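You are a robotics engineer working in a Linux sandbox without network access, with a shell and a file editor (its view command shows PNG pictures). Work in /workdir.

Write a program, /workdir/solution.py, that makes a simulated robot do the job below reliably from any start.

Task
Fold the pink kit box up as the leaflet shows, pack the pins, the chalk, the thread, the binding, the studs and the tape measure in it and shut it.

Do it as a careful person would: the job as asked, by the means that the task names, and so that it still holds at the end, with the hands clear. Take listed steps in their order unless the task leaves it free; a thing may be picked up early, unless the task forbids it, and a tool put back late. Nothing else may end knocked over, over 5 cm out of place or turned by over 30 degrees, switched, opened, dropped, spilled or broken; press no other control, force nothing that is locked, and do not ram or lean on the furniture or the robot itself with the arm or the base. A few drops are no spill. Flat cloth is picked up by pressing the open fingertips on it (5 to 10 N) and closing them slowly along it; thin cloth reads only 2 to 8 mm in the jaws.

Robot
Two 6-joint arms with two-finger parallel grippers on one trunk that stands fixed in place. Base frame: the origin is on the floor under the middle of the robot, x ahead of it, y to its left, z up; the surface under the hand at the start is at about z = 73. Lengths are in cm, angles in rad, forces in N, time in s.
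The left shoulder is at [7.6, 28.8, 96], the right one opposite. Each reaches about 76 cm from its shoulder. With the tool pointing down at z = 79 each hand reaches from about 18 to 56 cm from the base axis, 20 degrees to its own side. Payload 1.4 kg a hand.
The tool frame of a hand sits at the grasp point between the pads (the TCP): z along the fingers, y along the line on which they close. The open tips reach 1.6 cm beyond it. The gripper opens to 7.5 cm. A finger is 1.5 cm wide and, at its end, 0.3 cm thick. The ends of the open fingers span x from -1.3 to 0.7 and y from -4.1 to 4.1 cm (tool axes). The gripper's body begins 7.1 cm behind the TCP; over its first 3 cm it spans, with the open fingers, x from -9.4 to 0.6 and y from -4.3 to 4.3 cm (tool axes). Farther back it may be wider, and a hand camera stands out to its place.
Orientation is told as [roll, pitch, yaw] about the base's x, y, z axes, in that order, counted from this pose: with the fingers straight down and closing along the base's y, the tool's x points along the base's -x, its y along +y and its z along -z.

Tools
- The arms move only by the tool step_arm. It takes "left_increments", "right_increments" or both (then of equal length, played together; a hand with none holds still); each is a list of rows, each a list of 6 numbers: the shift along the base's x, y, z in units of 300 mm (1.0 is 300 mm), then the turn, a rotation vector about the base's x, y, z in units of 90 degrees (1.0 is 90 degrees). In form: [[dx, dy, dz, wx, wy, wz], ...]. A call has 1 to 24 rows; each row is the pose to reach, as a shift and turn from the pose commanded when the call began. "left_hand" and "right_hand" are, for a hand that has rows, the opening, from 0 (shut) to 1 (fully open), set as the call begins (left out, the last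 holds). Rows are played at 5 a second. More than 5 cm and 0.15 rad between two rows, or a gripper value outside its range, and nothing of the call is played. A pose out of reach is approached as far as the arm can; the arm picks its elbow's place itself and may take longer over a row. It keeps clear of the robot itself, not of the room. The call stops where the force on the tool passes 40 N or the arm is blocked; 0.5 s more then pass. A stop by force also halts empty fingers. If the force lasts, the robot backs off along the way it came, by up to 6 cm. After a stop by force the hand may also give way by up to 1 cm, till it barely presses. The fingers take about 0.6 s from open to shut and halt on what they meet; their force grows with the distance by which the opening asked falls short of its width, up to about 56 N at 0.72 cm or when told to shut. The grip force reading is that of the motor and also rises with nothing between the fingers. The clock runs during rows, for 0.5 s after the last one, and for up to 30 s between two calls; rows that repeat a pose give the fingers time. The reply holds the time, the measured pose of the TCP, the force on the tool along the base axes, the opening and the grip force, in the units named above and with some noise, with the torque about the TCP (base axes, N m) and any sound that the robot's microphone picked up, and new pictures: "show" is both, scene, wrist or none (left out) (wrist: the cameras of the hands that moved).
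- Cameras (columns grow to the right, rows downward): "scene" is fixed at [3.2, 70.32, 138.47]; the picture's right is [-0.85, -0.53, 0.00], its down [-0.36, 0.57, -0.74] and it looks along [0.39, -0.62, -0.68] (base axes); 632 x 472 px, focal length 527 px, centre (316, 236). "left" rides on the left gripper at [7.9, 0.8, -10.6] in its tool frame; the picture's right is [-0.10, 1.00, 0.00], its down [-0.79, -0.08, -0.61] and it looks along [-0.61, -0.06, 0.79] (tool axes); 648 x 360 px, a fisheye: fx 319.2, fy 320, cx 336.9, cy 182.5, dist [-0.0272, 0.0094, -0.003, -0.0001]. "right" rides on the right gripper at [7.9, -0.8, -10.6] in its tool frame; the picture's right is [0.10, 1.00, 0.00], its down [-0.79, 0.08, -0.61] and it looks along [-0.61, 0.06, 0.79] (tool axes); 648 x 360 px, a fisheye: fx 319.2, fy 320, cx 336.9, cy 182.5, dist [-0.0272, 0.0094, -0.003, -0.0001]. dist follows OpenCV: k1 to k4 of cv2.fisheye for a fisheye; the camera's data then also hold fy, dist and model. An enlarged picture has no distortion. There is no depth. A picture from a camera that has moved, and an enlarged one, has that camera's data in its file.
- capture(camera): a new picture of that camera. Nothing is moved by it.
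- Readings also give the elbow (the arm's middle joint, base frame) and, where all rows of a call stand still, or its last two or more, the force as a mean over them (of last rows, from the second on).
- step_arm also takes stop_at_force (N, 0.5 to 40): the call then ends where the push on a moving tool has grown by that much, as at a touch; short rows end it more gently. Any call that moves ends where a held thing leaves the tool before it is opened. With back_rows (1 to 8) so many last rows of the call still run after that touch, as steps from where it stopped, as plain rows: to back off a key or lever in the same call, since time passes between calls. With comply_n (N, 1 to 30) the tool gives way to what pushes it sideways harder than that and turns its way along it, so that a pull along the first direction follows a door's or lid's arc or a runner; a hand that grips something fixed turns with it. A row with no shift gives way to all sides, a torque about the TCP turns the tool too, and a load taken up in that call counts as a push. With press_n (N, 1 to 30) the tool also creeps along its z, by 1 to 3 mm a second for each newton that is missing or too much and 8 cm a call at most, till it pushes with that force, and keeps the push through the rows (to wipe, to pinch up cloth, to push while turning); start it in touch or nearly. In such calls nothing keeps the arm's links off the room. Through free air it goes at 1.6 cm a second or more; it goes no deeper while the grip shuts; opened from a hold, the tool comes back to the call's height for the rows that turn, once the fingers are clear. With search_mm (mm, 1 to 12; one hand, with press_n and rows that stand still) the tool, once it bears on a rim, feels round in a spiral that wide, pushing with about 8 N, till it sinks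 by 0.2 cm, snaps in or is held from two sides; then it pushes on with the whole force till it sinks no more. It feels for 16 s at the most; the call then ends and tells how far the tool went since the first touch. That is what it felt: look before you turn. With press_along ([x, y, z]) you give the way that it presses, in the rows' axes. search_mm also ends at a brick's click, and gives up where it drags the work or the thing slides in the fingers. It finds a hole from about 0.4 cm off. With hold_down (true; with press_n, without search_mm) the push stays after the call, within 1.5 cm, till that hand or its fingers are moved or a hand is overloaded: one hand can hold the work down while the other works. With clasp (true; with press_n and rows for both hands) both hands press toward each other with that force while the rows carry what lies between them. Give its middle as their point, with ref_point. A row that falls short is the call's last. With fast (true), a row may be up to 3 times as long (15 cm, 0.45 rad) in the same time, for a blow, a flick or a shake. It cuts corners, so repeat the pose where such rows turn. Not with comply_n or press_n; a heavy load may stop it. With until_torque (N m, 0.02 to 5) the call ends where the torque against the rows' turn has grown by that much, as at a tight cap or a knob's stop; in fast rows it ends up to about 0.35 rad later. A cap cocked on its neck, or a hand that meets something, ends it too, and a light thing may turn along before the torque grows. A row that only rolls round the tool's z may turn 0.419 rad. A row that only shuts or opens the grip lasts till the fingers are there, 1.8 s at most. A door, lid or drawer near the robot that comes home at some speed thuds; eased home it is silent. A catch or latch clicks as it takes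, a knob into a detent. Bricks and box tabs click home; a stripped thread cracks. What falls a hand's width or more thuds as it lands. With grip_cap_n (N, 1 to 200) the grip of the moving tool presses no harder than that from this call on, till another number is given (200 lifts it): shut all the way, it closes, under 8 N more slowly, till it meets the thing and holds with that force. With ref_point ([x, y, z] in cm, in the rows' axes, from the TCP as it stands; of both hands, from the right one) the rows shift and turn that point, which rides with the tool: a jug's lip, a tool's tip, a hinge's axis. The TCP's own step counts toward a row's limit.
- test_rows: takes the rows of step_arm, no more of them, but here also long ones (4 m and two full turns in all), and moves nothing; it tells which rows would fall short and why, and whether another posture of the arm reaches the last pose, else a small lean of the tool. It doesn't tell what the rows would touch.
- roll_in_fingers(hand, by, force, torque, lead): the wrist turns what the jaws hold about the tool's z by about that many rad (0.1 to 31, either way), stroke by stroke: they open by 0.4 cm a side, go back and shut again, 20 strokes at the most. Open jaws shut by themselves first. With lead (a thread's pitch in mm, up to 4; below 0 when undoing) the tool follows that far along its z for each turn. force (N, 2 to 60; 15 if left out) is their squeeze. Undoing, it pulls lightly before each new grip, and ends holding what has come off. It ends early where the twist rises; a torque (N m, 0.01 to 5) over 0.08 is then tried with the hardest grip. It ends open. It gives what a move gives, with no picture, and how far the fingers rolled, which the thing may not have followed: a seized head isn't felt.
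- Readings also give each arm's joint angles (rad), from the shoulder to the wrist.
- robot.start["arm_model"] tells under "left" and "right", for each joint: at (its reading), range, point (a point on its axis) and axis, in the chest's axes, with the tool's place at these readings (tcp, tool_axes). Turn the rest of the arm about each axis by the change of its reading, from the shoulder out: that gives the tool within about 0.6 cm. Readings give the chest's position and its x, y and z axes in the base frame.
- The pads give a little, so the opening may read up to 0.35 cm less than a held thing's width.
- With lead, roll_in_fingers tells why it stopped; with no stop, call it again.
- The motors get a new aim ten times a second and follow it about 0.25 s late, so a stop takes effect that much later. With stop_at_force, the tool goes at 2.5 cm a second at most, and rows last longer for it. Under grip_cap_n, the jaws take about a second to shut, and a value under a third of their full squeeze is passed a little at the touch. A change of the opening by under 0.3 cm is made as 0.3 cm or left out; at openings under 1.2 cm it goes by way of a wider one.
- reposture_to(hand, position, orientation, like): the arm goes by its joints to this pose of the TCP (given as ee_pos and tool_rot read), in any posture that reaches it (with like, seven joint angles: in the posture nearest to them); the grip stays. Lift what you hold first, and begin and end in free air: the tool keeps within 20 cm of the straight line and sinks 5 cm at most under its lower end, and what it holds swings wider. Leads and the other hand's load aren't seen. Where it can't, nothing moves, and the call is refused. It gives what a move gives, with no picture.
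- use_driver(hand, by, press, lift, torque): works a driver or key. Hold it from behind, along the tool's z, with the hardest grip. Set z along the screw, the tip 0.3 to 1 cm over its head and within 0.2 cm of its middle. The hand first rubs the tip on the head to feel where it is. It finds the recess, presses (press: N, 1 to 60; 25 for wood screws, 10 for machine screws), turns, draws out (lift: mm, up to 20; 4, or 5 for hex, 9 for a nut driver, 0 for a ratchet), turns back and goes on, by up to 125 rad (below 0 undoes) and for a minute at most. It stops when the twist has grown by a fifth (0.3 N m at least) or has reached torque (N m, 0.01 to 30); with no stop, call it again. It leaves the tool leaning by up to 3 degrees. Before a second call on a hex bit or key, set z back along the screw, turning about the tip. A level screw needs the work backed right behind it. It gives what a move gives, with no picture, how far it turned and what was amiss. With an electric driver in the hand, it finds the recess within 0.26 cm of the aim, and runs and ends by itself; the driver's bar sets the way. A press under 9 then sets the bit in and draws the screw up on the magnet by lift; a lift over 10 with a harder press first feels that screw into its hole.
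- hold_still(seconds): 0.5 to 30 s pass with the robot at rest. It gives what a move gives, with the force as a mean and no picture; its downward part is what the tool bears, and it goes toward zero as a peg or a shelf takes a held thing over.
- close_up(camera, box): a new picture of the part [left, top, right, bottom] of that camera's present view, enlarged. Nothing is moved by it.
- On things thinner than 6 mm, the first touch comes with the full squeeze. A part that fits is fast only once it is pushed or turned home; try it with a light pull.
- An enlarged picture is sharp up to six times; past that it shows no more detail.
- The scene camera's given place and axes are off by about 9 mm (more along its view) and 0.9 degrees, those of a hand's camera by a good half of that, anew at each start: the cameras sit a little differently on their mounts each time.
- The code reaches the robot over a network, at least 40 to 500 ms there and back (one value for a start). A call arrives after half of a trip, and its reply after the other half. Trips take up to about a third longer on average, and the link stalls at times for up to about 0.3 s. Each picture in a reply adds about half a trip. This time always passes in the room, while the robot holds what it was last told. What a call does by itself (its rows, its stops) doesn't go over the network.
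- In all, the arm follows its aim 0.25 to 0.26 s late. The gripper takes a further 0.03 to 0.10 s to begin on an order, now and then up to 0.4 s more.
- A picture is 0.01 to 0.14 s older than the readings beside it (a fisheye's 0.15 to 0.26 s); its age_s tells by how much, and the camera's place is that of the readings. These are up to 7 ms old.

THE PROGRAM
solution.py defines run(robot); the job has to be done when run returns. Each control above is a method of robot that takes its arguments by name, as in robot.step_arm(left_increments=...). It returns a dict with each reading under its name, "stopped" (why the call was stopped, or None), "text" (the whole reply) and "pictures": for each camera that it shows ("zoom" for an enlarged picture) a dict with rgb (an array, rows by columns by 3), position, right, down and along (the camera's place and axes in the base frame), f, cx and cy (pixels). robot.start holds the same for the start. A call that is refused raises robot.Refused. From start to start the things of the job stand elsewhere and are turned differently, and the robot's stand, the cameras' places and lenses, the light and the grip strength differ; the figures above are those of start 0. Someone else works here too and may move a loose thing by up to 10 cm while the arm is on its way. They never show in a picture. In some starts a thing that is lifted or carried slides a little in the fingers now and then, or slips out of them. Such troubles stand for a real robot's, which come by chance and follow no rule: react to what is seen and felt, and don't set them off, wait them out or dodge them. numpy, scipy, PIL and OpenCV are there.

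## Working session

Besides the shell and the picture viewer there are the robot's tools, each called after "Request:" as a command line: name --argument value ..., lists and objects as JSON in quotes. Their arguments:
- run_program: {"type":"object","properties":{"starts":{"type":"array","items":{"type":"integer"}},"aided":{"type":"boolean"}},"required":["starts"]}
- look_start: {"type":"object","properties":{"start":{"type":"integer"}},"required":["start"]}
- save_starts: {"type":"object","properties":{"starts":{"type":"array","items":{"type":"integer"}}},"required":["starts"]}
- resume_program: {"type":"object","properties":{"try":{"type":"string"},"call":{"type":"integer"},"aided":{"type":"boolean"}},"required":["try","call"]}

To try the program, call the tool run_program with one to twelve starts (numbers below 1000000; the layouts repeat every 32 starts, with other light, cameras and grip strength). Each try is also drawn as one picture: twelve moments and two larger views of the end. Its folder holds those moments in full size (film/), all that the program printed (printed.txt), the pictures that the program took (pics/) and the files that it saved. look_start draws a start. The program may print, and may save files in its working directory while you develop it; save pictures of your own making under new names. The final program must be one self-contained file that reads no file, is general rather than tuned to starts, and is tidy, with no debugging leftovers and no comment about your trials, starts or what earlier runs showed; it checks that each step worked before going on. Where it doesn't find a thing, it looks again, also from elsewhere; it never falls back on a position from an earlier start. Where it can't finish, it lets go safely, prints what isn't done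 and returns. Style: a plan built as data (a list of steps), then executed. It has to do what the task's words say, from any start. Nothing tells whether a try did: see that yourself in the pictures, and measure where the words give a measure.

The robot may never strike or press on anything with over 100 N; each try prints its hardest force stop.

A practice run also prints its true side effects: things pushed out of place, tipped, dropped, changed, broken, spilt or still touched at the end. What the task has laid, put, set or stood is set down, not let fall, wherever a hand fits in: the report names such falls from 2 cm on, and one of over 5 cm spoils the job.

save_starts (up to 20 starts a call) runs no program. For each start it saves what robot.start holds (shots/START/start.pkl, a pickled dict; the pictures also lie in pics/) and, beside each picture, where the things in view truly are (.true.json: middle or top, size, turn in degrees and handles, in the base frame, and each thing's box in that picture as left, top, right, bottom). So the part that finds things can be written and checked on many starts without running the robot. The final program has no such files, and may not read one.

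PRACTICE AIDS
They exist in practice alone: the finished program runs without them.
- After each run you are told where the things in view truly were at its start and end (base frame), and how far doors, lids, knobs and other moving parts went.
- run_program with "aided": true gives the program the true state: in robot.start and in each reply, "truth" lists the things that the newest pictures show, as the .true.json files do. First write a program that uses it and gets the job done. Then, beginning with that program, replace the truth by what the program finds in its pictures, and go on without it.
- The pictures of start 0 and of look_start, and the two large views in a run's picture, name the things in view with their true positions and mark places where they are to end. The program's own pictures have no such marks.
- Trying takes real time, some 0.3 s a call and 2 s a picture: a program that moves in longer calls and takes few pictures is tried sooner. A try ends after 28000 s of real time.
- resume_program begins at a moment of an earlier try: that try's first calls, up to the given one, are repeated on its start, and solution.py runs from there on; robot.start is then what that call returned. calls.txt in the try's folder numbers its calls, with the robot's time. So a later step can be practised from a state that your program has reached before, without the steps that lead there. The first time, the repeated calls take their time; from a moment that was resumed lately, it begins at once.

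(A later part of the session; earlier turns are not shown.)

View /tmp/a.png

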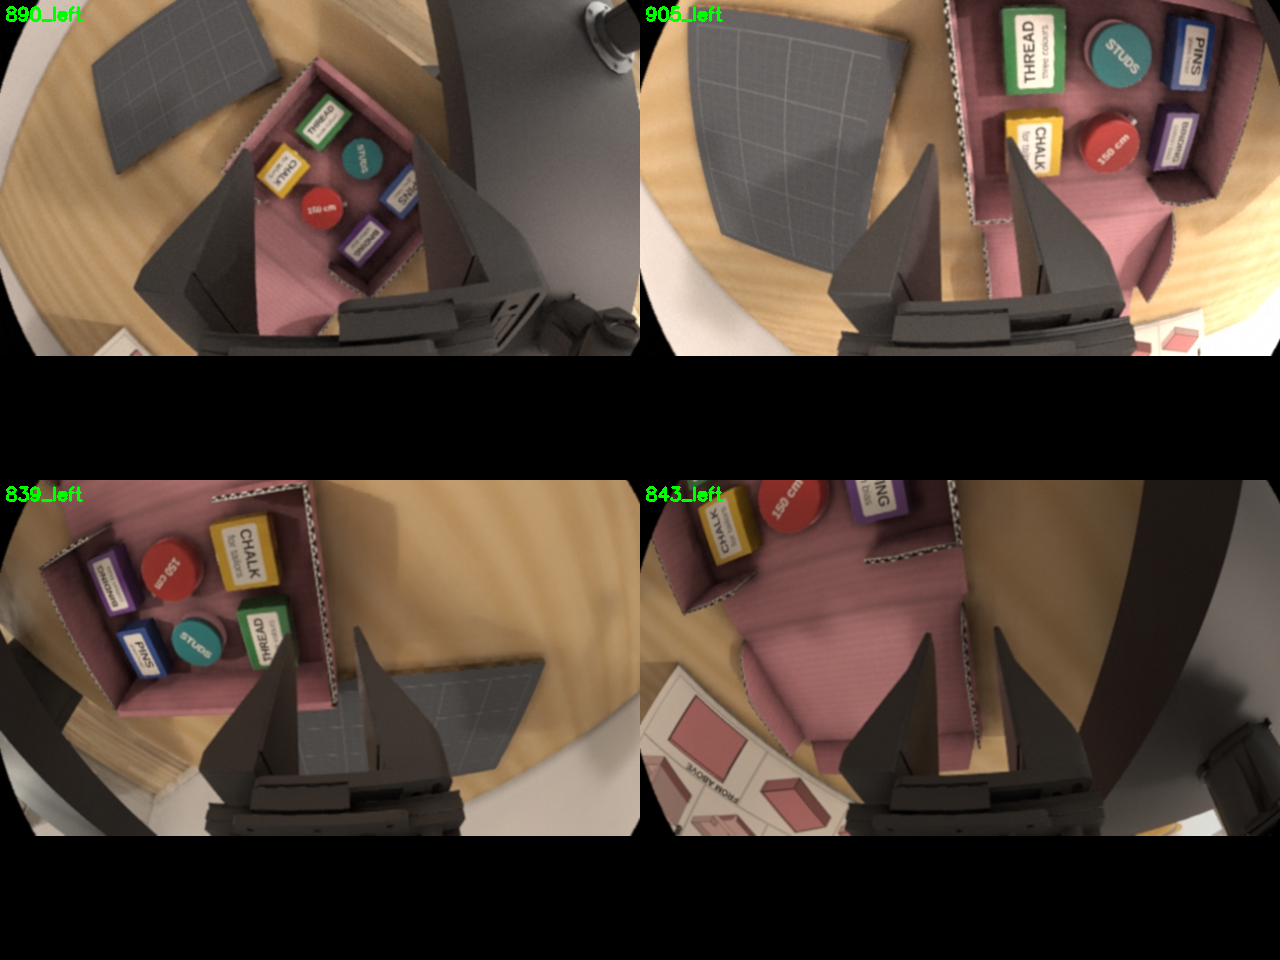

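Request:
run_program --starts '[223,224,225,230,231,232,233,234,235,236,259,261]'

```text
start 223: the program ran to its end; ended at 1686 s after 662 calls; force stops 0; side effects: none; picture: runs/134_start223/film.png
truly, at the start (base frame, cm): pink kit box middle [34.6, 14.7, 73.1], turned -63.0 degrees; pins middle [32.1, -23.9, 74.8], turned 107.0 degrees; pink kit box inside top [34.7, 14.7, 73.3], turned -63.0 degrees; chalk middle [38.7, -12.5, 74.7], turned 97.0 degrees; thread middle [49.7, -19.8, 74.8], turned 111.0 degrees; binding middle [47.5, -10.4, 74.8], turned 100.0 degrees; studs middle [30.0, -14.5, 74.8], turned 103.0 degrees; tape measure middle [40.9, -21.6, 74.8], turned 103.0 degrees; pink kit box front wall middle [25.1, 9.9, 73.1], turned to -0.0 degrees (shut 90.0, open 0.0); pink kit box wall top middle [22.7, 8.7, 73.1], turned to -0.0 degrees (shut 90.0, open 0.0); pink kit box inner wall middle [20.3, 7.5, 73.1], turned to -0.0 degrees (shut 90.0, open 0.0); pink kit box right front ear middle [30.8, -1.8, 73.1], turned to -0.0 degrees (shut 90.0, open 0.0); pink kit box right side middle [40.4, 3.0, 73.1], turned to 0.0 degrees (shut 90.0, open 0.0); small work board middle [39.8, -17.1, 73.4], turned 103.0 degrees; pink kit box left front ear middle [19.1, 21.5, 73.1], turned to -0.0 degrees (shut 90.0, open 0.0); pink kit box left side middle [28.7, 26.3, 73.1], turned to 0.0 degrees (shut 90.0, open 0.0)
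truly, at the end (base frame, cm): pink kit box middle [30.8, 11.7, 73.1], turned -1.0 degrees; pink kit box back wall middle [30.9, 19.9, 75.6], turned to 87.4 degrees (shut 90.0, open 0.0); pink kit box lid middle [30.8, 12.4, 77.8], turned to 93.7 degrees (shut 90.0, open 0.0); pink kit box right lid wing middle [40.9, 12.0, 75.9], turned to 92.7 degrees (shut 90.0, open 0.0); small work board middle [39.8, -17.1, 73.4], turned 103.0 degrees; pink kit box right side middle [41.4, 11.5, 75.6], turned to 89.6 degrees (shut 90.0, open 0.0); pink kit box left back ear middle [22.9, 19.6, 75.6], turned to 89.4 degrees (shut 90.0, open 0.0); pink kit box wall top middle [30.7, 3.8, 78.0], turned to 83.6 degrees (shut 90.0, open 0.0); pink kit box left lid wing middle [20.6, 12.2, 75.9], turned to 91.7 degrees (shut 90.0, open 0.0); pink kit box left side middle [20.1, 11.8, 75.6], turned to 89.6 degrees (shut 90.0, open 0.0); pink kit box inner wall middle [30.7, 4.2, 75.7], turned to 95.5 degrees (shut 90.0, open 0.0); pink kit box front wall middle [30.6, 3.5, 75.6], turned to 89.4 degrees (shut 90.0, open 0.0)
truly, parts that move: pink kit box front wall turns from 90 (shut) to 0 (open) degrees: -0 at the start, -0.2 to 90.6 on the way, 89.4 at the end; pink kit box wall top turns from 90 (shut) to 0 (open) degrees: -0 at the start, -0.3 to 84.8 on the way, 83.6 at the end; pink kit box inner wall turns from 90 (shut) to 0 (open) degrees: -0 at the start, -0 to 126.6 on the way, 95.5 at the end; pink kit box right front ear turns from 90 (shut) to 0 (open) degrees: -0 at the start, -19.4 to 154.6 on the way, 89.6 at the end; pink kit box right side turns from 90 (shut) to 0 (open) degrees: 0 at the start, 0 to 144.5 on the way, 89.6 at the end; pink kit box left front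 ear turns from 90 (shut) to 0 (open) degrees: -0 at the start, -18.1 to 147.6 on the way, 89.6 at the end; pink kit box left side turns from 90 (shut) to 0 (open) degrees: 0 at the start, 0 to 144 on the way, 89.6 at the end; pink kit box left back ear turns from 90 (shut) to 0 (open) degrees: 0 at the start, -18.5 to 147.7 on the way, 89.4 at the end
While packing the studs: the studs lay elsewhere
The box is folded, packed and shut.

start 224: the program ran to its end; ended at 1934 s after 703 calls; force stops 2, the hardest at 40 N; side effects: none; picture: runs/134_start224/film.png
truly, at the start (base frame, cm): pink kit box middle [34.5, 25.1, 73.1], turned -103.0 degrees; pins middle [51.9, -34.0, 74.8], turned -156.0 degrees; pink kit box inside top [34.7, 25.1, 73.3], turned -103.0 degrees; chalk middle [39.8, -28.7, 74.7], turned -166.0 degrees; thread middle [45.9, -17.0, 74.8], turned -152.0 degrees; binding middle [36.8, -20.2, 74.8], turned -163.0 degrees; studs middle [42.9, -37.2, 74.8], turned -160.0 degrees; tape measure middle [48.7, -25.6, 74.8], turned -160.0 degrees; pink kit box right side middle [31.7, 12.4, 73.1], turned to 0.0 degrees (shut 90.0, open 0.0); pink kit box right back ear middle [42.0, 10.1, 73.1], turned to 0.0 degrees (shut 90.0, open 0.0); pink kit box right front ear middle [21.2, 14.7, 73.1], turned to -0.0 degrees (shut 90.0, open 0.0); small work board middle [44.4, -27.1, 73.4], turned -160.0 degrees; pink kit box back wall middle [44.9, 22.9, 73.1], turned to -0.0 degrees (shut 90.0, open 0.0); pink kit box right lid wing middle [52.4, 8.9, 73.1], turned to 0.0 degrees (shut 90.0, open 0.0); pink kit box front wall middle [24.2, 27.4, 73.1], turned to -0.0 degrees (shut 90.0, open 0.0); pink kit box wall top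 middle [21.5, 28.0, 73.1], turned to -0.0 degrees (shut 90.0, open 0.0)
truly, at the end (base frame, cm): pink kit box middle [33.5, 6.6, 73.1], turned 3.0 degrees; small work board middle [44.4, -27.1, 73.4], turned -160.0 degrees; pink kit box back wall middle [33.1, 14.8, 75.6], turned to 87.5 degrees (shut 90.0, open 0.0); pink kit box lid middle [33.5, 7.3, 77.7], turned to 94.2 degrees (shut 90.0, open 0.0); pink kit box right lid wing middle [43.6, 7.5, 75.9], turned to 92.7 degrees (shut 90.0, open 0.0); pink kit box left back ear middle [25.1, 14.0, 75.6], turned to 89.4 degrees (shut 90.0, open 0.0); pink kit box right side middle [44.1, 7.1, 75.6], turned to 90.0 degrees (shut 90.0, open 0.0); pink kit box wall top middle [33.9, -1.3, 78.0], turned to 81.0 degrees (shut 90.0, open 0.0); pink kit box left lid wing middle [23.3, 6.5, 75.9], turned to 91.9 degrees (shut 90.0, open 0.0); pink kit box left side middle [22.8, 6.0, 75.6], turned to 89.5 degrees (shut 90.0, open 0.0); pink kit box front wall middle [33.9, -1.6, 75.6], turned to 89.5 degrees (shut 90.0, open 0.0); pink kit box inner wall middle [33.9, -0.9, 75.7], turned to 98.1 degrees (shut 90.0, open 0.0)
truly, parts that move: pink kit box right side turns from 90 (shut) to 0 (open) degrees: 0 at the start, 0 to 144.1 on the way, 90 at the end; pink kit box right back ear turns from 90 (shut) to 0 (open) degrees: 0 at the start, -18.8 to 154.1 on the way, 89.4 at the end; pink kit box right front ear turns from 90 (shut) to 0 (open) degrees: -0 at the start, -18.4 to 154.2 on the way, 89.6 at the end; pink kit box back wall turns from 90 (shut) to 0 (open) degrees: -0 at the start, -1.6 to 90.5 on the way, 87.5 at the end; pink kit box right lid wing turns from 90 (shut) to 0 (open) degrees: 0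 at the start, 0 to 156.5 on the way, 92.7 at the end; pink kit box front wall turns from 90 (shut) to 0 (open) degrees: -0 at the start, -0.2 to 90.7 on the way, 89.5 at the end; pink kit box wall top turns from 90 (shut) to 0 (open) degrees: -0 at the start, -0.9 to 82.2 on the way, 81 at the end; pink kit box left back ear turns from 90 (shut) to 0 (open) degrees: 0 at the start, -20.1 to 144.9 on the way, 89.4 at the end
While lifting the left side: stopped in row 9 (left hand): the force on the tool passed its limit at 40 N (the readings are from after the stop); the commanded pose is now the measured one
While lifting the inner wall: stopped in row 2 (left hand): the force on the tool passed its limit at 40 N (the readings are from after the stop); the commanded pose is now the measured one
While folding the lid flap: the flap is not between the jaws
The box is folded, packed and shut.

start 225: the program ran to its end; ended at 1756 s after 721 calls; force stops 0; side effects: none; picture: runs/134_start225/film.png
truly, at the start (base frame, cm): pink kit box middle [35.0, 8.4, 73.1], turned -21.0 degrees; pins middle [28.5, -37.2, 74.8], turned 121.0 degrees; pink kit box inside top [35.0, 8.6, 73.3], turned -21.0 degrees; chalk middle [32.2, -24.6, 74.7], turned 111.0 degrees; thread middle [44.6, -29.1, 74.8], turned 125.0 degrees; binding middle [40.2, -20.5, 74.8], turned 114.0 degrees; studs middle [24.2, -28.7, 74.8], turned 117.0 degrees; tape measure middle [36.4, -33.0, 74.8], turned 117.0 degrees; pink kit box wall top middle [30.2, -4.0, 73.1], turned to -0.0 degrees (shut 90.0, open 0.0); pink kit box inner wall middle [29.2, -6.5, 73.1], turned to -0.0 degrees (shut 90.0, open 0.0); pink kit box front wall middle [31.2, -1.4, 73.1],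 turned to -0.0 degrees (shut 90.0, open 0.0); pink kit box left front ear middle [18.9, 3.1, 73.1], turned to -0.0 degrees (shut 90.0, open 0.0); pink kit box right front ear middle [43.3, -6.3, 73.1], turned to -0.0 degrees (shut 90.0, open 0.0); small work board middle [34.4, -28.9, 73.4], turned 117.0 degrees; pink kit box left side middle [22.8, 13.1, 73.1], turned to 0.0 degrees (shut 90.0, open 0.0); pink kit box right side middle [47.2, 3.8, 73.1], turned to 0.0 degrees (shut 90.0, open 0.0)
truly, at the end (base frame, cm): pink kit box middle [33.9, 15.9, 73.1], turned 6.0 degrees; pink kit box back wall middle [33.0, 24.1, 75.6], turned to 87.5 degrees (shut 90.0, open 0.0); pink kit box lid middle [33.8, 16.6, 77.7], turned to 94.4 degrees (shut 90.0, open 0.0); pink kit box right lid wing middle [43.9, 17.4, 75.8], turned to 92.7 degrees (shut 90.0, open 0.0); small work board middle [34.4, -28.9, 73.4], turned 117.0 degrees; pink kit box right side middle [44.5, 17.0, 75.6], turned to 89.6 degrees (shut 90.0, open 0.0); pink kit box left back ear middle [25.1, 22.9, 75.6], turned to 89.4 degrees (shut 90.0, open 0.0); pink kit box wall top middle [34.7, 8.1, 78.0], turned to 82.3 degrees (shut 90.0, open 0.0); pink kit box left lid wing middle [23.7, 15.3, 75.8], turned to 92.3 degrees (shut 90.0, open 0.0); pink kit box inner wall middle [34.6, 8.4, 75.7], turned to 96.7 degrees (shut 90.0, open 0.0); pink kit box front wall middle [34.7, 7.7, 75.6], turned to 89.4 degrees (shut 90.0, open 0.0); pink kit box left side middle [23.2, 14.8, 75.6], turned to 89.6 degrees (shut 90.0, open 0.0)
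truly, parts that move: pink kit box wall top turns from 90 (shut) to 0 (open) degrees: -0 at the start, -0.7 to 83.5 on the way, 82.3 at the end; pink kit box inner wall turns from 90 (shut) to 0 (open) degrees: -0 at the start, -0.5 to 126.5 on the way, 96.7 at the end; pink kit box front wall turns from 90 (shut) to 0 (open) degrees: -0 at the start, -0.2 to 90.7 on the way, 89.4 at the end; pink kit box left front ear turns from 90 (shut) to 0 (open) degrees: -0 at the start, -18.1 to 147.9 on the way, 89.6 at the end; pink kit box right front ear turns from 90 (shut) to 0 (open) degrees: -0 at the start, -19.3 to 154.1 on the way, 89.6 at the end; pink kit box left side turns from 90 (shut) to 0 (open) degrees: 0 at the start, 0 to 144 on the way, 89.6 at the end; pink kit box right side turns from 90 (shut) to 0 (open) degrees: 0 at the start, 0 to 144.5 on the way, 89.6 at the end; pink kit box lid turns from 90 (shut) to 0 (open) degrees: 0 at the start, -0.1 to 94.4 on the way, 94.4 at the end
The box is folded, packed and shut.

start 230: the program ran to its end; ended at 1803 s after 651 calls; force stops 0; side effects: none; picture: runs/134_start230/film.png
truly, at the start (base frame, cm): pink kit box middle [33.5, 21.8, 73.1], turned -94.0 degrees; pins middle [47.3, -28.2, 74.8], turned 178.0 degrees; pink kit box inside top [33.7, 21.7, 73.3], turned -94.0 degrees; chalk middle [38.7, -18.2, 74.7], turned 168.0 degrees; thread middle [49.3, -10.3, 74.8], turned -178.0 degrees; binding middle [39.7, -9.3, 74.8], turned 171.0 degrees; studs middle [37.7, -27.1, 74.8], turned 174.0 degrees; tape measure middle [48.1, -19.3, 74.8], turned 174.0 degrees; pink kit box right side middle [32.6, 8.7, 73.1], turned to 0.0 degrees (shut 90.0, open 0.0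); small work board middle [43.5, -18.7, 73.4], turned 174.0 degrees; pink kit box right front ear middle [21.9, 9.5, 73.1], turned to -0.0 degrees (shut 90.0, open 0.0); pink kit box right back ear middle [43.1, 8.0, 73.1], turned to 0.0 degrees (shut 90.0, open 0.0); pink kit box front wall middle [23.0, 22.5, 73.1], turned to -0.0 degrees (shut 90.0, open 0.0); pink kit box back wall middle [44.1, 21.0, 73.1], turned to -0.0 degrees (shut 90.0, open 0.0); pink kit box wall top middle [20.2, 22.7, 73.1], turned to -0.0 degrees (shut 90.0, open 0.0); pink kit box inner wall middle [17.6, 22.9, 73.1], turned to -0.0 degrees (shut 90.0, open 0.0)
truly, at the end (base frame, cm): pink kit box middle [31.4, 9.2, 73.1], turned -2.0 degrees; pink kit box back wall middle [31.7, 17.4, 75.6], turned to 87.5 degrees (shut 90.0, open 0.0); pink kit box lid middle [31.5, 9.9, 77.8], turned to 93.8 degrees (shut 90.0, open 0.0); small work board middle [43.5, -18.7, 73.4], turned 174.0 degrees; pink kit box right lid wing middle [41.6, 9.2, 75.9], turned to 92.0 degrees (shut 90.0, open 0.0); pink kit box left back ear middle [23.7, 17.3, 75.6], turned to 89.4 degrees (shut 90.0, open 0.0); pink kit box right side middle [42.1, 8.8, 75.6], turned to 90.4 degrees (shut 90.0, open 0.0); pink kit box left lid wing middle [21.3, 10.0, 75.9], turned to 91.6 degrees (shut 90.0, open 0.0); pink kit box wall top middle [31.2, 1.3, 78.0], turned to 82.4 degrees (shut 90.0, open 0.0); pink kit box left side middle [20.8, 9.5, 75.6], turned to 89.4 degrees (shut 90.0, open 0.0); pink kit box lid flap middle [31.2, 2.1, 75.6], turned to 85.9 degrees (shut 90.0, open 0.0); pink kit box inner wall middle [31.2, 1.7, 75.7], turned to 96.6 degrees (shut 90.0, open 0.0); pink kit box front wall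 middle [31.2, 1.0, 75.6], turned to 89.4 degrees (shut 90.0, open 0.0)
truly, parts that move: pink kit box right side turns from 90 (shut) to 0 (open) degrees: 0 at the start, 0 to 144.5 on the way, 90.4 at the end; pink kit box right front ear turns from 90 (shut) to 0 (open) degrees: -0 at the start, -19.3 to 154.7 on the way, 89.6 at the end; pink kit box right back ear turns from 90 (shut) to 0 (open) degrees: 0 at the start, -19.7 to 154.4 on the way, 89.4 at the end; pink kit box front wall turns from 90 (shut) to 0 (open) degrees: -0 at the start, -0.2 to 90.6 on the way, 89.4 at the end; pink kit box back wall turns from 90 (shut) to 0 (open) degrees: -0 at the start, -0.7 to 90.5 on the way, 87.5 at the end; pink kit box wall top turns from 90 (shut) to 0 (open) degrees: -0 at the start, -0.7 to 83.7 on the way, 82.4 at the end; pink kit box inner wall turns from 90 (shut) to 0 (open) degrees: -0 at the start, -0 to 126.1 on the way, 96.6 at the end; pink kit box left back ear turns from 90 (shut) to 0 (open) degrees: 0 at the start, -18.6 to 145.3 on the way, 89.4 at the end
The box is folded, packed and shut.

start 231: the program ran to its end; ended at 1698 s after 660 calls; force stops 0; side effects: none; picture: runs/134_start231/film.png
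truly, at the start (base frame, cm): pink kit box middle [29.8, 8.7, 73.1], turned -71.0 degrees; pins middle [30.0, -22.8, 74.8], turned 62.0 degrees; pink kit box inside top [29.9, 8.8, 73.3], turned -71.0 degrees; chalk middle [42.7, -19.3, 74.7], turned 52.0 degrees; thread middle [45.4, -32.2, 74.8], turned 66.0 degrees; binding middle [50.4, -24.0, 74.8], turned 55.0 degrees; studs middle [35.0, -14.6, 74.8], turned 58.0 degrees; tape measure middle [37.8, -27.3, 74.8], turned 58.0 degrees; pink kit box front wall middle [19.8, 5.3, 73.1], turned to -0.0 degrees (shut 90.0, open 0.0); pink kit box right side middle [34.0, -3.6, 73.1], turned to 0.0 degrees (shut 90.0, open 0.0); pink kit box wall top middle [17.2, 4.4, 73.1], turned to -0.0 degrees (shut 90.0, open 0.0); pink kit box right front ear middle [23.9, -7.1, 73.1], turned to -0.0 degrees (shut 90.0, open 0.0); pink kit box inner wall middle [14.7, 3.5, 73.1], turned to -0.0 degrees (shut 90.0, open 0.0); pink kit box back wall middle [39.8, 12.2, 73.1], turned to -0.0 degrees (shut 90.0, open 0.0); pink kit box right back ear middle [44.0, -0.2, 73.1], turned to 0.0 degrees (shut 90.0, open 0.0); small work board middle [40.2, -23.4, 73.4], turned 58.0 degrees
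truly, at the end (base frame, cm): pink kit box middle [33.3, 12.7, 73.1], turned -4.0 degrees; pink kit box back wall middle [33.9, 20.9, 75.6], turned to 87.4 degrees (shut 90.0, open 0.0); pink kit box lid middle [33.3, 13.4, 77.9], turned to 93.1 degrees (shut 90.0, open 0.0); small work board middle [40.2, -23.4, 73.4], turned 58.0 degrees; pink kit box left back ear middle [25.9, 21.1, 75.6], turned to 89.4 degrees (shut 90.0, open 0.0); pink kit box right lid wing middle [43.4, 12.4, 76.0], turned to 92.9 degrees (shut 90.0, open 0.0); pink kit box right side middle [43.9, 12.0, 75.6], turned to 89.5 degrees (shut 90.0, open 0.0); pink kit box left lid wing middle [23.2, 13.8, 76.0], turned to 92.3 degrees (shut 90.0, open 0.0); pink kit box wall top middle [32.8, 4.8, 78.0], turned to 81.5 degrees (shut 90.0, open 0.0); pink kit box left side middle [22.6, 13.4, 75.6], turned to 89.4 degrees (shut 90.0, open 0.0); pink kit box lid flap middle [32.8, 5.7, 75.8], turned to 86.6 degrees (shut 90.0, open 0.0); pink kit box inner wall middle [32.8, 5.2, 75.7], turned to 97.5 degrees (shut 90.0, open 0.0); pink kit box front wall middle [32.7, 4.5, 75.6], turned to 89.5 degrees (shut 90.0, open 0.0)
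truly, parts that move: pink kit box front wall turns from 90 (shut) to 0 (open) degrees: -0 at the start, -0.2 to 90.6 on the way, 89.5 at the end; pink kit box right side turns from 90 (shut) to 0 (open) degrees: 0 at the start, 0 to 144.5 on the way, 89.5 at the end; pink kit box wall top turns from 90 (shut) to 0 (open) degrees: -0 at the start, -0.5 to 82.8 on the way, 81.5 at the end; pink kit box right front ear turns from 90 (shut) to 0 (open) degrees: -0 at the start, -19.5 to 154.5 on the way, 89.6 at the end; pink kit box inner wall turns from 90 (shut) to 0 (open) degrees: -0 at the start, -0 to 127.4 on the way, 97.5 at the end; pink kit box back wall turns from 90 (shut) to 0 (open) degrees: -0 at the start, -1.2 to 90.5 on the way, 87.4 at the end; pink kit box right back ear turns from 90 (shut) to 0 (open) degrees: 0 at the start, -19.9 to 147.3 on the way, 89.4 at the end; pink kit box left lid wing turns from 90 (shut) to 0 (open) degrees: 0 at the start, 0 to 155.9 on the way, 92.3 at the end
The box is folded, packed and shut.

start 232: the program ran to its end; ended at 830 s after 253 calls; force stops 0; side effects: none; picture: runs/134_start232/film.png
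truly, at the start (base frame, cm): pink kit box middle [36.0, 25.1, 73.1], turned 16.0 degrees; pins middle [38.5, -30.1, 74.8], turned 114.0 degrees; pink kit box inside top [36.0, 25.3, 73.3], turned 16.0 degrees; chalk middle [43.7, -18.0, 74.7], turned 104.0 degrees; thread middle [55.4, -24.0, 74.8], turned 118.0 degrees; binding middle [52.2, -15.0, 74.8], turned 107.0 degrees; studs middle [35.2, -21.0, 74.8], turned 110.0 degrees; tape measure middle [46.9, -26.9, 74.8], turned 110.0 degrees; pink kit box left front ear middle [26.5, 11.1, 73.1], turned to -0.0 degrees (shut 90.0, open 0.0); pink kit box inner wall middle [40.5, 9.8, 73.1], turned to -0.0 degrees (shut 90.0, open 0.0); pink kit box wall top middle [39.8, 12.3, 73.1], turned to -0.0 degrees (shut 90.0, open 0.0); pink kit box front wall middle [39.0, 15.0, 73.1], turned to -0.0 degrees (shut 90.0, open 0.0); pink kit box left side middle [23.5, 21.4, 73.1], turned to 0.0 degrees (shut 90.0, open 0.0); small work board middle [45.3, -22.5, 73.4], turned 110.0 degrees; pink kit box left back ear middle [20.5, 31.5, 73.1], turned to 0.0 degrees (shut 90.0, open 0.0); pink kit box right front ear middle [51.6, 18.5, 73.1], turned to -0.0 degrees (shut 90.0, open 0.0)
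truly, at the end (base frame, cm): pink kit box middle [30.7, 20.0, 73.1], turned 9.0 degrees; pins middle [38.5, -30.1, 74.8], turned 114.0 degrees; pink kit box inside top [30.6, 20.2, 73.3], turned 9.0 degrees; chalk middle [43.7, -18.0, 74.7], turned 104.0 degrees; thread middle [55.4, -24.0, 74.8], turned 118.0 degrees; binding middle [52.2, -15.0, 74.8], turned 107.0 degrees; studs middle [35.2, -21.0, 74.8], turned 110.0 degrees; tape measure middle [46.9, -26.9, 74.8], turned 110.0 degrees; pink kit box right back ear middle [41.8, 32.5, 73.2], turned to 0.2 degrees (shut 90.0, open 0.0); pink kit box right side middle [43.5, 22.1, 73.2], turned to 0.1 degrees (shut 90.0, open 0.0); small work board middle [45.3, -22.5, 73.4], turned 110.0 degrees; pink kit box back wall middle [28.9, 30.4, 73.1], turned to 0.0 degrees (shut 90.0, open 0.0); pink kit box right lid wing middle [39.1, 42.6, 73.2], turned to 0.1 degrees (shut 90.0, open 0.0); pink kit box lid middle [27.3, 40.3, 73.1], turned to -0.0 degrees (shut 90.0, open 0.0); pink kit box right front ear middle [45.3, 11.5, 73.2], turned to 0.0 degrees (shut 90.0, open 0.0); pink kit box front wall middle [32.4, 9.5, 73.2], turned to 0.0 degrees (shut 90.0, open 0.0)
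truly, parts that move: pink kit box left front ear turns from 90 (shut) to 0 (open) degrees: -0 at the start, -0 to -0 on the way, 0 at the end; pink kit box inner wall turns from 90 (shut) to 0 (open) degrees: -0 at the start, -0 to -0 on the way, -0 at the end; pink kit box wall top turns from 90 (shut) to 0 (open) degrees: -0 at the start, -0 to -0 on the way, 0 at the end; pink kit box front wall turns from 90 (shut) to 0 (open) degrees: -0 at the start, -0 to -0 on the way, 0 at the end; pink kit box left side turns from 90 (shut) to 0 (open) degrees: 0 at the start, 0 to 0.2 on the way, 0.2 at the end; pink kit box left back ear turns from 90 (shut) to 0 (open) degrees: 0 at the start, 0 to 0 on the way, 0 at the end; pink kit box right front ear turns from 90 (shut) to 0 (open) degrees: -0 at the start, -0 to -0 on the way, 0 at the end; pink kit box right side turns from 90 (shut) to 0 (open) degrees: 0 at the start, 0 to 0.1 on the way, 0.1 at the end
While lifting the right side: there is no place at which it can be done
While lifting the right side: there is no place at which it can be done
While lifting the right side: there is no place at which it can be done
While lifting the right side: there is no place at which it can be done
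While lifting the right side: there is no place at which it can be done
While lifting the right side: there is no place at which it can be done
While lifting the right side: there is no place at which it can be done
While lifting the right side: there is no place at which it can be done
While lifting the right side: there is no place at which it can be done
While lifting the right side: there is no place at which it can be done
While lifting the right side: there is no place at which it can be done
While lifting the right side: there is no place at which it can be done
Not done: lifting the right side, folding the right side, lifting the left side, folding the left side, turning in the right front ear, turning in the left front ear, lifting the inner wall, raising the front wall, locking the inner wall, turning in the right back ear, turning in the left back ear, lifting the right wing, folding the right wing, lifting the left wing, folding the left wing, lifting the lid flap, folding the lid flap, packing the pins, packing the chalk, packing the thread, packing the binding, packing the studs, packing the tape measure, squaring the back ears, raising the back wall, shutting the lid

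start 233: the program ran to its end; ended at 1600 s after 628 calls; force stops 0; side effects: none; picture: runs/134_start233/film.png
truly, at the start (base frame, cm): pink kit box middle [37.7, 15.1, 73.1], turned -76.0 degrees; pins middle [48.2, -16.6, 74.8], turned -49.0 degrees; pink kit box inside top [37.9, 15.1, 73.3], turned -76.0 degrees; chalk middle [46.8, -29.6, 74.7], turned -59.0 degrees; thread middle [33.8, -27.3, 74.8], turned -45.0 degrees; binding middle [39.6, -35.0, 74.8], turned -56.0 degrees; studs middle [54.0, -24.3, 74.8], turned -53.0 degrees; tape measure middle [41.1, -22.1, 74.8], turned -53.0 degrees; pink kit box right front ear middle [30.6, -0.2, 73.1], turned to -0.0 degrees (shut 90.0, open 0.0); pink kit box wall top middle [24.8, 11.8, 73.1], turned to -0.0 degrees (shut 90.0, open 0.0); pink kit box inner wall middle [22.2, 11.1, 73.1], turned to -0.0 degrees (shut 90.0, open 0.0); pink kit box front wall middle [27.5, 12.5, 73.1], turned to -0.0 degrees (shut 90.0, open 0.0); pink kit box right side middle [41.0, 2.4, 73.1], turned to 0.0 degrees (shut 90.0, open 0.0); small work board middle [43.9, -25.8, 73.4], turned -53.0 degrees; pink kit box left front ear middle [24.1, 25.1, 73.1], turned to -0.0 degrees (shut 90.0, open 0.0); pink kit box right back ear middle [51.2, 5.0, 73.1], turned to 0.0 degrees (shut 90.0, open 0.0)
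truly, at the end (base frame, cm): pink kit box middle [32.1, 11.8, 73.1], turned -2.0 degrees; pink kit box back wall middle [32.4, 20.1, 75.6], turned to 87.5 degrees (shut 90.0, open 0.0); small work board middle [43.9, -25.8, 73.4], turned -53.0 degrees; pink kit box lid middle [32.1, 12.5, 77.7], turned to 94.3 degrees (shut 90.0, open 0.0); pink kit box right lid wing middle [42.2, 11.9, 75.8], turned to 92.7 degrees (shut 90.0, open 0.0); pink kit box right side middle [42.7, 11.4, 75.6], turned to 90.2 degrees (shut 90.0, open 0.0); pink kit box left back ear middle [24.4, 19.9, 75.6], turned to 89.4 degrees (shut 90.0, open 0.0); pink kit box wall top middle [31.8, 3.9, 78.0], turned to 82.6 degrees (shut 90.0, open 0.0); pink kit box left lid wing middle [22.0, 12.6, 75.8], turned to 92.2 degrees (shut 90.0, open 0.0); pink kit box left side middle [21.4, 12.2, 75.6], turned to 89.5 degrees (shut 90.0, open 0.0); pink kit box inner wall middle [31.8, 4.3, 75.7], turned to 96.5 degrees (shut 90.0, open 0.0); pink kit box front wall middle [31.8, 3.6, 75.6], turned to 89.4 degrees (shut 90.0, open 0.0)
truly, parts that move: pink kit box right front ear turns from 90 (shut) to 0 (open) degrees: -0 at the start, -17.9 to 154.6 on the way, 89.6 at the end; pink kit box wall top turns from 90 (shut) to 0 (open) degrees: -0 at the start, -0.3 to 83.9 on the way, 82.6 at the end; pink kit box inner wall turns from 90 (shut) to 0 (open) degrees: -0 at the start, -0.1 to 125 on the way, 96.5 at the end; pink kit box front wall turns from 90 (shut) to 0 (open) degrees: -0 at the start, -0.3 to 90.6 on the way, 89.4 at the end; pink kit box right side turns from 90 (shut) to 0 (open) degrees: 0 at the start, 0 to 143.9 on the way, 90.2 at the end; pink kit box left front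 ear turns from 90 (shut) to 0 (open) degrees: -0 at the start, -17.1 to 147.3 on the way, 89.6 at the end; pink kit box right back ear turns from 90 (shut) to 0 (open) degrees: 0 at the start, -18.2 to 154.8 on the way, 89.4 at the end; pink kit box left back ear turns from 90 (shut) to 0 (open) degrees: 0 at the start, -17.4 to 147.7 on the way, 89.4 at the end
The box is folded, packed and shut.

start 234: the program ran to its end; ended at 2666 s after 1053 calls; force stops 2, the hardest at 40 N; side effects: none; picture: runs/134_start234/film.png
truly, at the start (base frame, cm): pink kit box middle [41.5, 18.7, 73.1], turned -75.0 degrees; pins middle [55.8, -4.3, 74.8], turned -76.0 degrees; pink kit box inside top [41.7, 18.7, 73.3], turned -75.0 degrees; chalk middle [48.5, -15.2, 74.7], turned -86.0 degrees; thread middle [38.0, -7.2, 74.8], turned -72.0 degrees; binding middle [39.6, -16.7, 74.8], turned -83.0 degrees; studs middle [57.4, -13.7, 74.8], turned -80.0 degrees; tape measure middle [46.9, -5.9, 74.8], turned -80.0 degrees; pink kit box front wall middle [31.3, 15.9, 73.1], turned to -0.0 degrees (shut 90.0, open 0.0); pink kit box wall top middle [28.6, 15.2, 73.1], turned to -0.0 degrees (shut 90.0, open 0.0); pink kit box inner wall middle [26.1, 14.5, 73.1], turned to -0.0 degrees (shut 90.0, open 0.0); pink kit box right front ear middle [34.5, 3.3, 73.1], turned to -0.0 degrees (shut 90.0, open 0.0); pink kit box right side middle [44.9, 6.1, 73.1], turned to 0.0 degrees (shut 90.0, open 0.0); small work board middle [47.7, -10.5, 73.4], turned -80.0 degrees; pink kit box left front ear middle [27.7, 28.5, 73.1], turned to -0.0 degrees (shut 90.0, open 0.0); pink kit box left side middle [38.1, 31.3, 73.1], turned to 0.0 degrees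 (shut 90.0, open 0.0)
truly, at the end (base frame, cm): pink kit box middle [34.1, 10.2, 73.1], turned 5.0 degrees; pins middle [28.4, 7.0, 74.2], turned 94.0 degrees; pink kit box inside top [34.1, 10.4, 73.3], turned 5.0 degrees; chalk middle [39.5, 14.7, 74.1], turned -85.0 degrees; thread middle [50.9, 30.0, 74.9], turned 147.0 degrees; binding middle [39.6, -16.7, 74.8], turned -83.0 degrees; studs middle [57.4, -13.7, 74.8], turned -80.0 degrees; tape measure middle [46.9, -5.9, 74.8], turned -80.0 degrees; pink kit box right lid wing middle [42.4, 31.9, 75.0], turned to 93.9 degrees (shut 90.0, open 0.0); pink kit box right back ear middle [41.4, 18.6, 75.6], turned to 89.8 degrees (shut 90.0, open 0.0); pink kit box lid flap middle [31.7, 39.4, 74.8], turned to 58.6 degrees (shut 90.0, open 0.0); pink kit box lid middle [32.4, 30.7, 73.2], turned to -0.0 degrees (shut 90.0, open 0.0); pink kit box back wall middle [33.2, 20.7, 73.2], turned to 0.0 degrees (shut 90.0, open 0.0); pink kit box left lid wing middle [22.3, 30.2, 75.0], turned to 93.3 degrees (shut 90.0, open 0.0); pink kit box left back ear middle [25.5, 17.5, 75.6], turned to 85.8 degrees (shut 90.0, open 0.0); pink kit box right side middle [44.7, 11.0, 75.6], turned to 89.9 degrees (shut 90.0, open 0.0)
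truly, parts that move: pink kit box front wall turns from 90 (shut) to 0 (open) degrees: -0 at the start, -0.2 to 90.6 on the way, 89.4 at the end; pink kit box wall top turns from 90 (shut) to 0 (open) degrees: -0 at the start, -0.7 to 85.4 on the way, 84.5 at the end; pink kit box inner wall turns from 90 (shut) to 0 (open) degrees: -0 at the start, -0.1 to 126.4 on the way, 94.6 at the end; pink kit box right front ear turns from 90 (shut) to 0 (open) degrees: -0 at the start, -19.4 to 148.3 on the way, 89.6 at the end; pink kit box right side turns from 90 (shut) to 0 (open) degrees: 0 at the start, 0 to 144.5 on the way, 89.9 at the end; pink kit box left front ear turns from 90 (shut) to 0 (open) degrees: -0 at the start, -14.6 to 147 on the way, 89.6 at the end; pink kit box left side turns from 90 (shut) to 0 (open) degrees: 0 at the start, 0 to 143 on the way, 89.5 at the end; pink kit box left back ear turns from 90 (shut) to 0 (open) degrees: 0 at the start, -14.8 to 146.5 on the way, 85.8 at the end
While packing the pins: the pins lay elsewhere
While packing the thread: stopped in row 7 (right hand): the force on the tool passed its limit at 40 N (the readings are from after the stop); the commanded pose is now the measured one
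While packing the thread: the thread lay elsewhere
While packing the thread: the jaws did not close on the thread
While packing the thread: stopped in row 5 (left hand): the force on the tool passed its limit at 40 N (the readings are from after the stop); the commanded pose is now the measured one
While packing the thread: the thread cannot be found
While packing the thread: the thread lay elsewhere
While packing the thread: the jaws did not close on the thread
While packing the thread: the thread cannot be found
Not done: packing the thread, packing the binding, packing the studs, packing the tape measure, raising the back wall, shutting the lid

start 235: the program ran to its end; ended at 1882 s after 723 calls; force stops 0; side effects: none; picture: runs/134_start235/film.png
truly, at the start (base frame, cm): pink kit box middle [41.1, 19.3, 73.1], turned -90.0 degrees; pins middle [37.9, -5.5, 74.8], turned -9.0 degrees; pink kit box inside top [41.2, 19.3, 73.3], turned -90.0 degrees; chalk middle [45.2, -16.4, 74.7], turned -19.0 degrees; thread middle [33.8, -23.0, 74.8], turned -5.0 degrees; binding middle [43.1, -25.2, 74.8], turned -16.0 degrees; studs middle [47.2, -7.7, 74.8], turned -13.0 degrees; tape measure middle [36.0, -14.3, 74.8], turned -13.0 degrees; pink kit box right front ear middle [30.4, 6.2, 73.1], turned to -0.0 degrees (shut 90.0, open 0.0); small work board middle [40.5, -15.3, 73.4], turned -13.0 degrees; pink kit box wall top middle [27.8, 19.2, 73.1], turned to -0.0 degrees (shut 90.0, open 0.0); pink kit box inner wall middle [25.1, 19.2, 73.1], turned to -0.0 degrees (shut 90.0, open 0.0); pink kit box right side middle [41.1, 6.2, 73.1], turned to 0.0 degrees (shut 90.0, open 0.0); pink kit box front wall middle [30.5, 19.2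, 73.1], turned to -0.0 degrees (shut 90.0, open 0.0); pink kit box right back ear middle [51.6, 6.2, 73.1], turned to 0.0 degrees (shut 90.0, open 0.0); pink kit box left front ear middle [30.3, 32.3, 73.1], turned to -0.0 degrees (shut 90.0, open 0.0)
truly, at the end (base frame, cm): pink kit box middle [32.0, 17.7, 73.1], turned 6.0 degrees; pink kit box lid middle [31.9, 18.4, 77.7], turned to 94.3 degrees (shut 90.0, open 0.0); pink kit box back wall middle [31.1, 25.9, 75.6], turned to 87.5 degrees (shut 90.0, open 0.0); pink kit box right side middle [42.6, 18.8, 75.6], turned to 89.8 degrees (shut 90.0, open 0.0); pink kit box wall top middle [32.8, 9.8, 78.0], turned to 80.6 degrees (shut 90.0, open 0.0); pink kit box left back ear middle [23.3, 24.6, 75.6], turned to 89.4 degrees (shut 90.0, open 0.0); small work board middle [40.5, -15.3, 73.4], turned -13.0 degrees; pink kit box inner wall middle [32.8, 10.2, 75.7], turned to 98.5 degrees (shut 90.0, open 0.0); pink kit box front wall middle [32.8, 9.5, 75.6], turned to 89.5 degrees (shut 90.0, open 0.0); pink kit box left lid wing middle [21.9, 17.1, 75.8], turned to 92.0 degrees (shut 90.0, open 0.0); pink kit box left side middle [21.4, 16.6, 75.6], turned to 89.5 degrees (shut 90.0, open 0.0)
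truly, parts that move: pink kit box right front ear turns from 90 (shut) to 0 (open) degrees: -0 at the start, -19.1 to 154.4 on the way, 89.6 at the end; pink kit box wall top turns from 90 (shut) to 0 (open) degrees: -0 at the start, -0 to 81.9 on the way, 80.6 at the end; pink kit box inner wall turns from 90 (shut) to 0 (open) degrees: -0 at the start, -0 to 124.2 on the way, 98.5 at the end; pink kit box right side turns from 90 (shut) to 0 (open) degrees: 0 at the start, 0 to 144.4 on the way, 89.8 at the end; pink kit box front wall turns from 90 (shut) to 0 (open) degrees: -0 at the start, -0.2 to 90.6 on the way, 89.5 at the end; pink kit box right back ear turns from 90 (shut) to 0 (open) degrees: 0 at the start, -19.5 to 154.4 on the way, 89.4 at the end; pink kit box left front ear turns from 90 (shut) to 0 (open) degrees: -0 at the start, -14.9 to 147.2 on the way, 89.6 at the end; pink kit box left side turns from 90 (shut) to 0 (open) degrees: 0 at the start, 0 to 143.1 on the way, 89.5 at the end
While packing the pins: the pins lay elsewhere
The box is folded, packed and shut.

start 236: the program ran to its end; ended at 1731 s after 693 calls; force stops 1, the hardest at 40 N; side effects: none; picture: runs/134_start236/film.png
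truly, at the start (base frame, cm): pink kit box middle [43.0, 24.3, 73.1], turned 12.0 degrees; pins middle [50.1, -30.8, 74.8], turned 154.0 degrees; pink kit box inside top [43.0, 24.4, 73.3], turned 12.0 degrees; chalk middle [46.3, -18.2, 74.7], turned 144.0 degrees; thread middle [59.1, -15.1, 74.8], turned 158.0 degrees; binding middle [50.7, -10.4, 74.8], turned 147.0 degrees; studs middle [41.8, -26.0, 74.8], turned 150.0 degrees; tape measure middle [54.4, -22.8, 74.8], turned 150.0 degrees; pink kit box left front ear middle [32.4, 11.1, 73.1], turned to -0.0 degrees (shut 90.0, open 0.0); pink kit box left side middle [30.2, 21.6, 73.1], turned to 0.0 degrees (shut 90.0, open 0.0); pink kit box front wall middle [45.2, 13.9, 73.1], turned to -0.0 degrees (shut 90.0, open 0.0); pink kit box wall top middle [45.7, 11.2, 73.1], turned to -0.0 degrees (shut 90.0, open 0.0); pink kit box inner wall middle [46.2, 8.6, 73.1], turned to -0.0 degrees (shut 90.0, open 0.0); pink kit box left back ear middle [28.2, 32.0, 73.1], turned to 0.0 degrees (shut 90.0, open 0.0); pink kit box back wall middle [40.9, 34.6, 73.1], turned to -0.0 degrees (shut 90.0, open 0.0); pink kit box right front ear middle [58.0, 16.3, 73.1], turned to -0.0 degrees (shut 90.0, open 0.0)
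truly, at the end (base frame, cm): pink kit box middle [34.1, 6.5, 73.1], turned -3.0 degrees; pink kit box back wall middle [34.6, 14.7, 75.6], turned to 87.5 degrees (shut 90.0, open 0.0); small work board middle [50.4, -20.6, 73.4], turned 150.0 degrees; pink kit box lid middle [34.2, 7.2, 77.8], turned to 93.8 degrees (shut 90.0, open 0.0); pink kit box left back ear middle [26.6, 14.7, 75.6], turned to 89.5 degrees (shut 90.0, open 0.0); pink kit box right lid wing middle [44.2, 6.4, 75.9], turned to 93.2 degrees (shut 90.0, open 0.0); pink kit box right side middle [44.8, 5.9, 75.6], turned to 90.0 degrees (shut 90.0, open 0.0); pink kit box wall top middle [33.7, -1.4, 78.0], turned to 80.5 degrees (shut 90.0, open 0.0); pink kit box left lid wing middle [24.0, 7.4, 75.9], turned to 92.0 degrees (shut 90.0, open 0.0); pink kit box left side middle [23.5, 7.0, 75.6], turned to 89.5 degrees (shut 90.0, open 0.0); pink kit box front wall middle [33.7, -1.7, 75.6], turned to 89.5 degrees (shut 90.0, open 0.0); pink kit box inner wall middle [33.8, -1.0, 75.7], turned to 98.5 degrees (shut 90.0, open 0.0); pink kit box lid flap middle [33.8, -0.6, 75.6], turned to 85.9 degrees (shut 90.0, open 0.0)
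truly, parts that move: pink kit box left front ear turns from 90 (shut) to 0 (open) degrees: -0 at the start, -18.3 to 147.3 on the way, 89.6 at the end; pink kit box left side turns from 90 (shut) to 0 (open) degrees: 0 at the start, 0 to 144.1 on the way, 89.5 at the end; pink kit box front wall turns from 90 (shut) to 0 (open) degrees: -0 at the start, -0.2 to 90.6 on the way, 89.5 at the end; pink kit box wall top turns from 90 (shut) to 0 (open) degrees: -0 at the start, -1.1 to 81.7 on the way, 80.5 at the end; pink kit box inner wall turns from 90 (shut) to 0 (open) degrees: -0 at the start, -0.1 to 129 on the way, 98.5 at the end; pink kit box left back ear turns from 90 (shut) to 0 (open) degrees: 0 at the start, -18.7 to 147.7 on the way, 89.5 at the end; pink kit box back wall turns from 90 (shut) to 0 (open) degrees: -0 at the start, -1.2 to 90.5 on the way, 87.5 at the end; pink kit box right front ear turns from 90 (shut) to 0 (open) degrees: -0 at the start, -19.7 to 154.4 on the way, 89.6 at the end
While lifting the right side: stopped in row 7 (left hand): the force on the tool passed its limit at 40 N (the readings are from after the stop); the commanded pose is now the measured one
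The box is folded, packed and shut.

start 259: the program ran to its end; ended at 2089 s after 821 calls; force stops 3, the hardest at 40 N; side effects: none; picture: runs/134_start259/film.png
truly, at the start (base frame, cm): pink kit box middle [35.7, 22.5, 73.1], turned -50.0 degrees; pins middle [30.2, -7.4, 74.8], turned 30.0 degrees; pink kit box inside top [35.9, 22.6, 73.3], turned -50.0 degrees; chalk middle [42.8, -11.2, 74.7], turned 20.0 degrees; thread middle [38.2, -23.5, 74.8], turned 34.0 degrees; binding middle [46.8, -19.2, 74.8], turned 23.0 degrees; studs middle [38.8, -3.1, 74.8], turned 26.0 degrees; tape measure middle [34.4, -15.3, 74.8], turned 26.0 degrees; pink kit box front wall middle [27.6, 15.7, 73.1], turned to -0.0 degrees (shut 90.0, open 0.0); pink kit box wall top middle [25.5, 14.0, 73.1], turned to -0.0 degrees (shut 90.0, open 0.0); pink kit box inner wall middle [23.4, 12.3, 73.1], turned to -0.0 degrees (shut 90.0, open 0.0); pink kit box right front ear middle [35.8, 5.6, 73.1], turned to -0.0 degrees (shut 90.0, open 0.0); pink kit box right side middle [44.1, 12.5, 73.1], turned to 0.0 degrees (shut 90.0, open 0.0); small work board middle [38.5, -13.3, 73.4], turned 26.0 degrees; pink kit box left front ear middle [19.1, 25.7, 73.1], turned to -0.0 degrees (shut 90.0, open 0.0); pink kit box left side middle [27.4, 32.6, 73.1], turned to 0.0 degrees (shut 90.0, open 0.0)
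truly, at the end (base frame, cm): pink kit box lid middle [30.7, 18.4, 77.6], turned to 94.7 degrees (shut 90.0, open 0.0); pink kit box right lid wing middle [40.8, 19.0, 75.8], turned to 92.3 degrees (shut 90.0, open 0.0); pink kit box back wall middle [30.1, 26.0, 75.6], turned to 87.5 degrees (shut 90.0, open 0.0); pink kit box right side middle [41.4, 18.6, 75.6], turned to 89.6 degrees (shut 90.0, open 0.0); pink kit box wall top middle [31.4, 9.9, 78.0], turned to 84.2 degrees (shut 90.0, open 0.0); pink kit box left back ear middle [22.2, 24.9, 75.6], turned to 89.4 degrees (shut 90.0, open 0.0); small work board middle [38.5, -13.3, 73.4], turned 26.0 degrees; pink kit box inner wall middle [31.3, 10.3, 75.7], turned to 95.0 degrees (shut 90.0, open 0.0); pink kit box front wall middle [31.4, 9.6, 75.6], turned to 89.4 degrees (shut 90.0, open 0.0); pink kit box left lid wing middle [20.6, 17.4, 75.8], turned to 92.5 degrees (shut 90.0, open 0.0); pink kit box left side middle [20.1, 16.9, 75.6], turned to 89.7 degrees (shut 90.0, open 0.0)
truly, parts that move: pink kit box front wall turns from 90 (shut) to 0 (open) degrees: -0 at the start, -0.2 to 90.6 on the way, 89.4 at the end; pink kit box wall top turns from 90 (shut) to 0 (open) degrees: -0 at the start, -0.7 to 87 on the way, 84.2 at the end; pink kit box inner wall turns from 90 (shut) to 0 (open) degrees: -0 at the start, -0 to 126.6 on the way, 95 at the end; pink kit box right front ear turns from 90 (shut) to 0 (open) degrees: -0 at the start, -21.4 to 154.4 on the way, 89.6 at the end; pink kit box right side turns from 90 (shut) to 0 (open) degrees: 0 at the start, 0 to 145.3 on the way, 89.6 at the end; pink kit box left front ear turns from 90 (shut) to 0 (open) degrees: -0 at the start,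 -17.2 to 146.9 on the way, 89.6 at the end; pink kit box left side turns from 90 (shut) to 0 (open) degrees: 0 at the start, 0 to 143.7 on the way, 89.7 at the end; pink kit box back wall turns from 90 (shut) to 0 (open) degrees: -0 at the start, -2 to 90.5 on the way, 87.5 at the end
While lifting the left side: stopped in row 4 (left hand): the force on the tool passed its limit at 40 N (the readings are from after the stop); the commanded pose is now the measured one
While lifting the left side: stopped in row 1 (left hand): the force on the tool passed its limit at 40 N (the readings are from after the stop); the commanded pose is now the measured one
While lifting the right side: stopped in row 9 (left hand): the force on the tool passed its limit at 40 N (the readings are from after the stop); the commanded pose is now the measured one
The box is folded, packed and shut.

start 261: the program ran to its end; ended at 1668 s after 628 calls; force stops 0; side effects: none; picture: runs/134_start261/film.png
truly, at the start (base frame, cm): pink kit box middle [32.2, 27.2, 73.1], turned -19.0 degrees; pins middle [26.8, -24.7, 74.8], turned 100.0 degrees; pink kit box inside top [32.3, 27.3, 73.3], turned -19.0 degrees; chalk middle [34.7, -14.2, 74.7], turned 90.0 degrees; thread middle [44.7, -22.8, 74.8], turned 104.0 degrees; binding middle [43.7, -13.2, 74.8], turned 93.0 degrees; studs middle [25.8, -15.2, 74.8], turned 96.0 degrees; tape measure middle [35.7, -23.5, 74.8], turned 96.0 degrees; pink kit box inner wall middle [27.1, 12.0, 73.1], turned to -0.0 degrees (shut 90.0, open 0.0); pink kit box wall top middle [27.9, 14.6, 73.1], turned to -0.0 degrees (shut 90.0, open 0.0); pink kit box front wall middle [28.8, 17.2, 73.1], turned to -0.0 degrees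 (shut 90.0, open 0.0); pink kit box right front ear middle [41.1, 12.8, 73.1], turned to -0.0 degrees (shut 90.0, open 0.0); small work board middle [35.2, -19.0, 73.4], turned 96.0 degrees; pink kit box left front ear middle [16.4, 21.2, 73.1], turned to -0.0 degrees (shut 90.0, open 0.0); pink kit box right side middle [44.6, 23.0, 73.1], turned to 0.0 degrees (shut 90.0, open 0.0); pink kit box left side middle [19.9, 31.4, 73.1], turned to 0.0 degrees (shut 90.0, open 0.0)
truly, at the end (base frame, cm): pink kit box middle [34.9, 5.6, 73.1], turned 3.0 degrees; pink kit box back wall middle [34.5, 13.8, 75.6], turned to 87.4 degrees (shut 90.0, open 0.0); small work board middle [35.3, -19.0, 73.4], turned 96.0 degrees; pink kit box lid middle [34.8, 6.3, 77.8], turned to 93.6 degrees (shut 90.0, open 0.0); pink kit box left back ear middle [26.5, 13.0, 75.6], turned to 89.4 degrees (shut 90.0, open 0.0); pink kit box right lid wing middle [44.9, 6.5, 76.0], turned to 93.1 degrees (shut 90.0, open 0.0); pink kit box right side middle [45.5, 6.1, 75.6], turned to 89.7 degrees (shut 90.0, open 0.0); pink kit box wall top middle [35.3, -2.3, 78.0], turned to 81.3 degrees (shut 90.0, open 0.0); pink kit box left lid wing middle [24.7, 5.5, 76.0], turned to 91.7 degrees (shut 90.0, open 0.0); pink kit box front wall middle [35.3, -2.6, 75.6], turned to 89.5 degrees (shut 90.0, open 0.0); pink kit box inner wall middle [35.2, -1.9, 75.7], turned to 97.8 degrees (shut 90.0, open 0.0); pink kit box left side middle [24.2, 5.0, 75.6], turned to 89.6 degrees (shut 90.0, open 0.0); pink kit box lid flap middle [35.2, -1.5, 75.7], turned to 86.1 degrees (shut 90.0, open 0.0)
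truly, parts that move: pink kit box inner wall turns from 90 (shut) to 0 (open) degrees: -0 at the start, -0.1 to 125.8 on the way, 97.8 at the end; pink kit box wall top turns from 90 (shut) to 0 (open) degrees: -0 at the start, -0 to 82.5 on the way, 81.3 at the end; pink kit box front wall turns from 90 (shut) to 0 (open) degrees: -0 at the start, -0.2 to 90.6 on the way, 89.5 at the end; pink kit box right front ear turns from 90 (shut) to 0 (open) degrees: -0 at the start, -19.2 to 154.2 on the way, 89.6 at the end; pink kit box left front ear turns from 90 (shut) to 0 (open) degrees: -0 at the start, -17.4 to 147.8 on the way, 89.6 at the end; pink kit box right side turns from 90 (shut) to 0 (open) degrees: 0 at the start, 0 to 144.4 on the way, 89.7 at the end; pink kit box left side turns from 90 (shut) to 0 (open) degrees: 0 at the start, 0 to 143.7 on the way, 89.6 at the end; pink kit box right back ear turns from 90 (shut) to 0 (open) degrees: 0 at the start, -19.6 to 147.3 on the way, 89.4 at the end
The box is folded, packed and shut.
```

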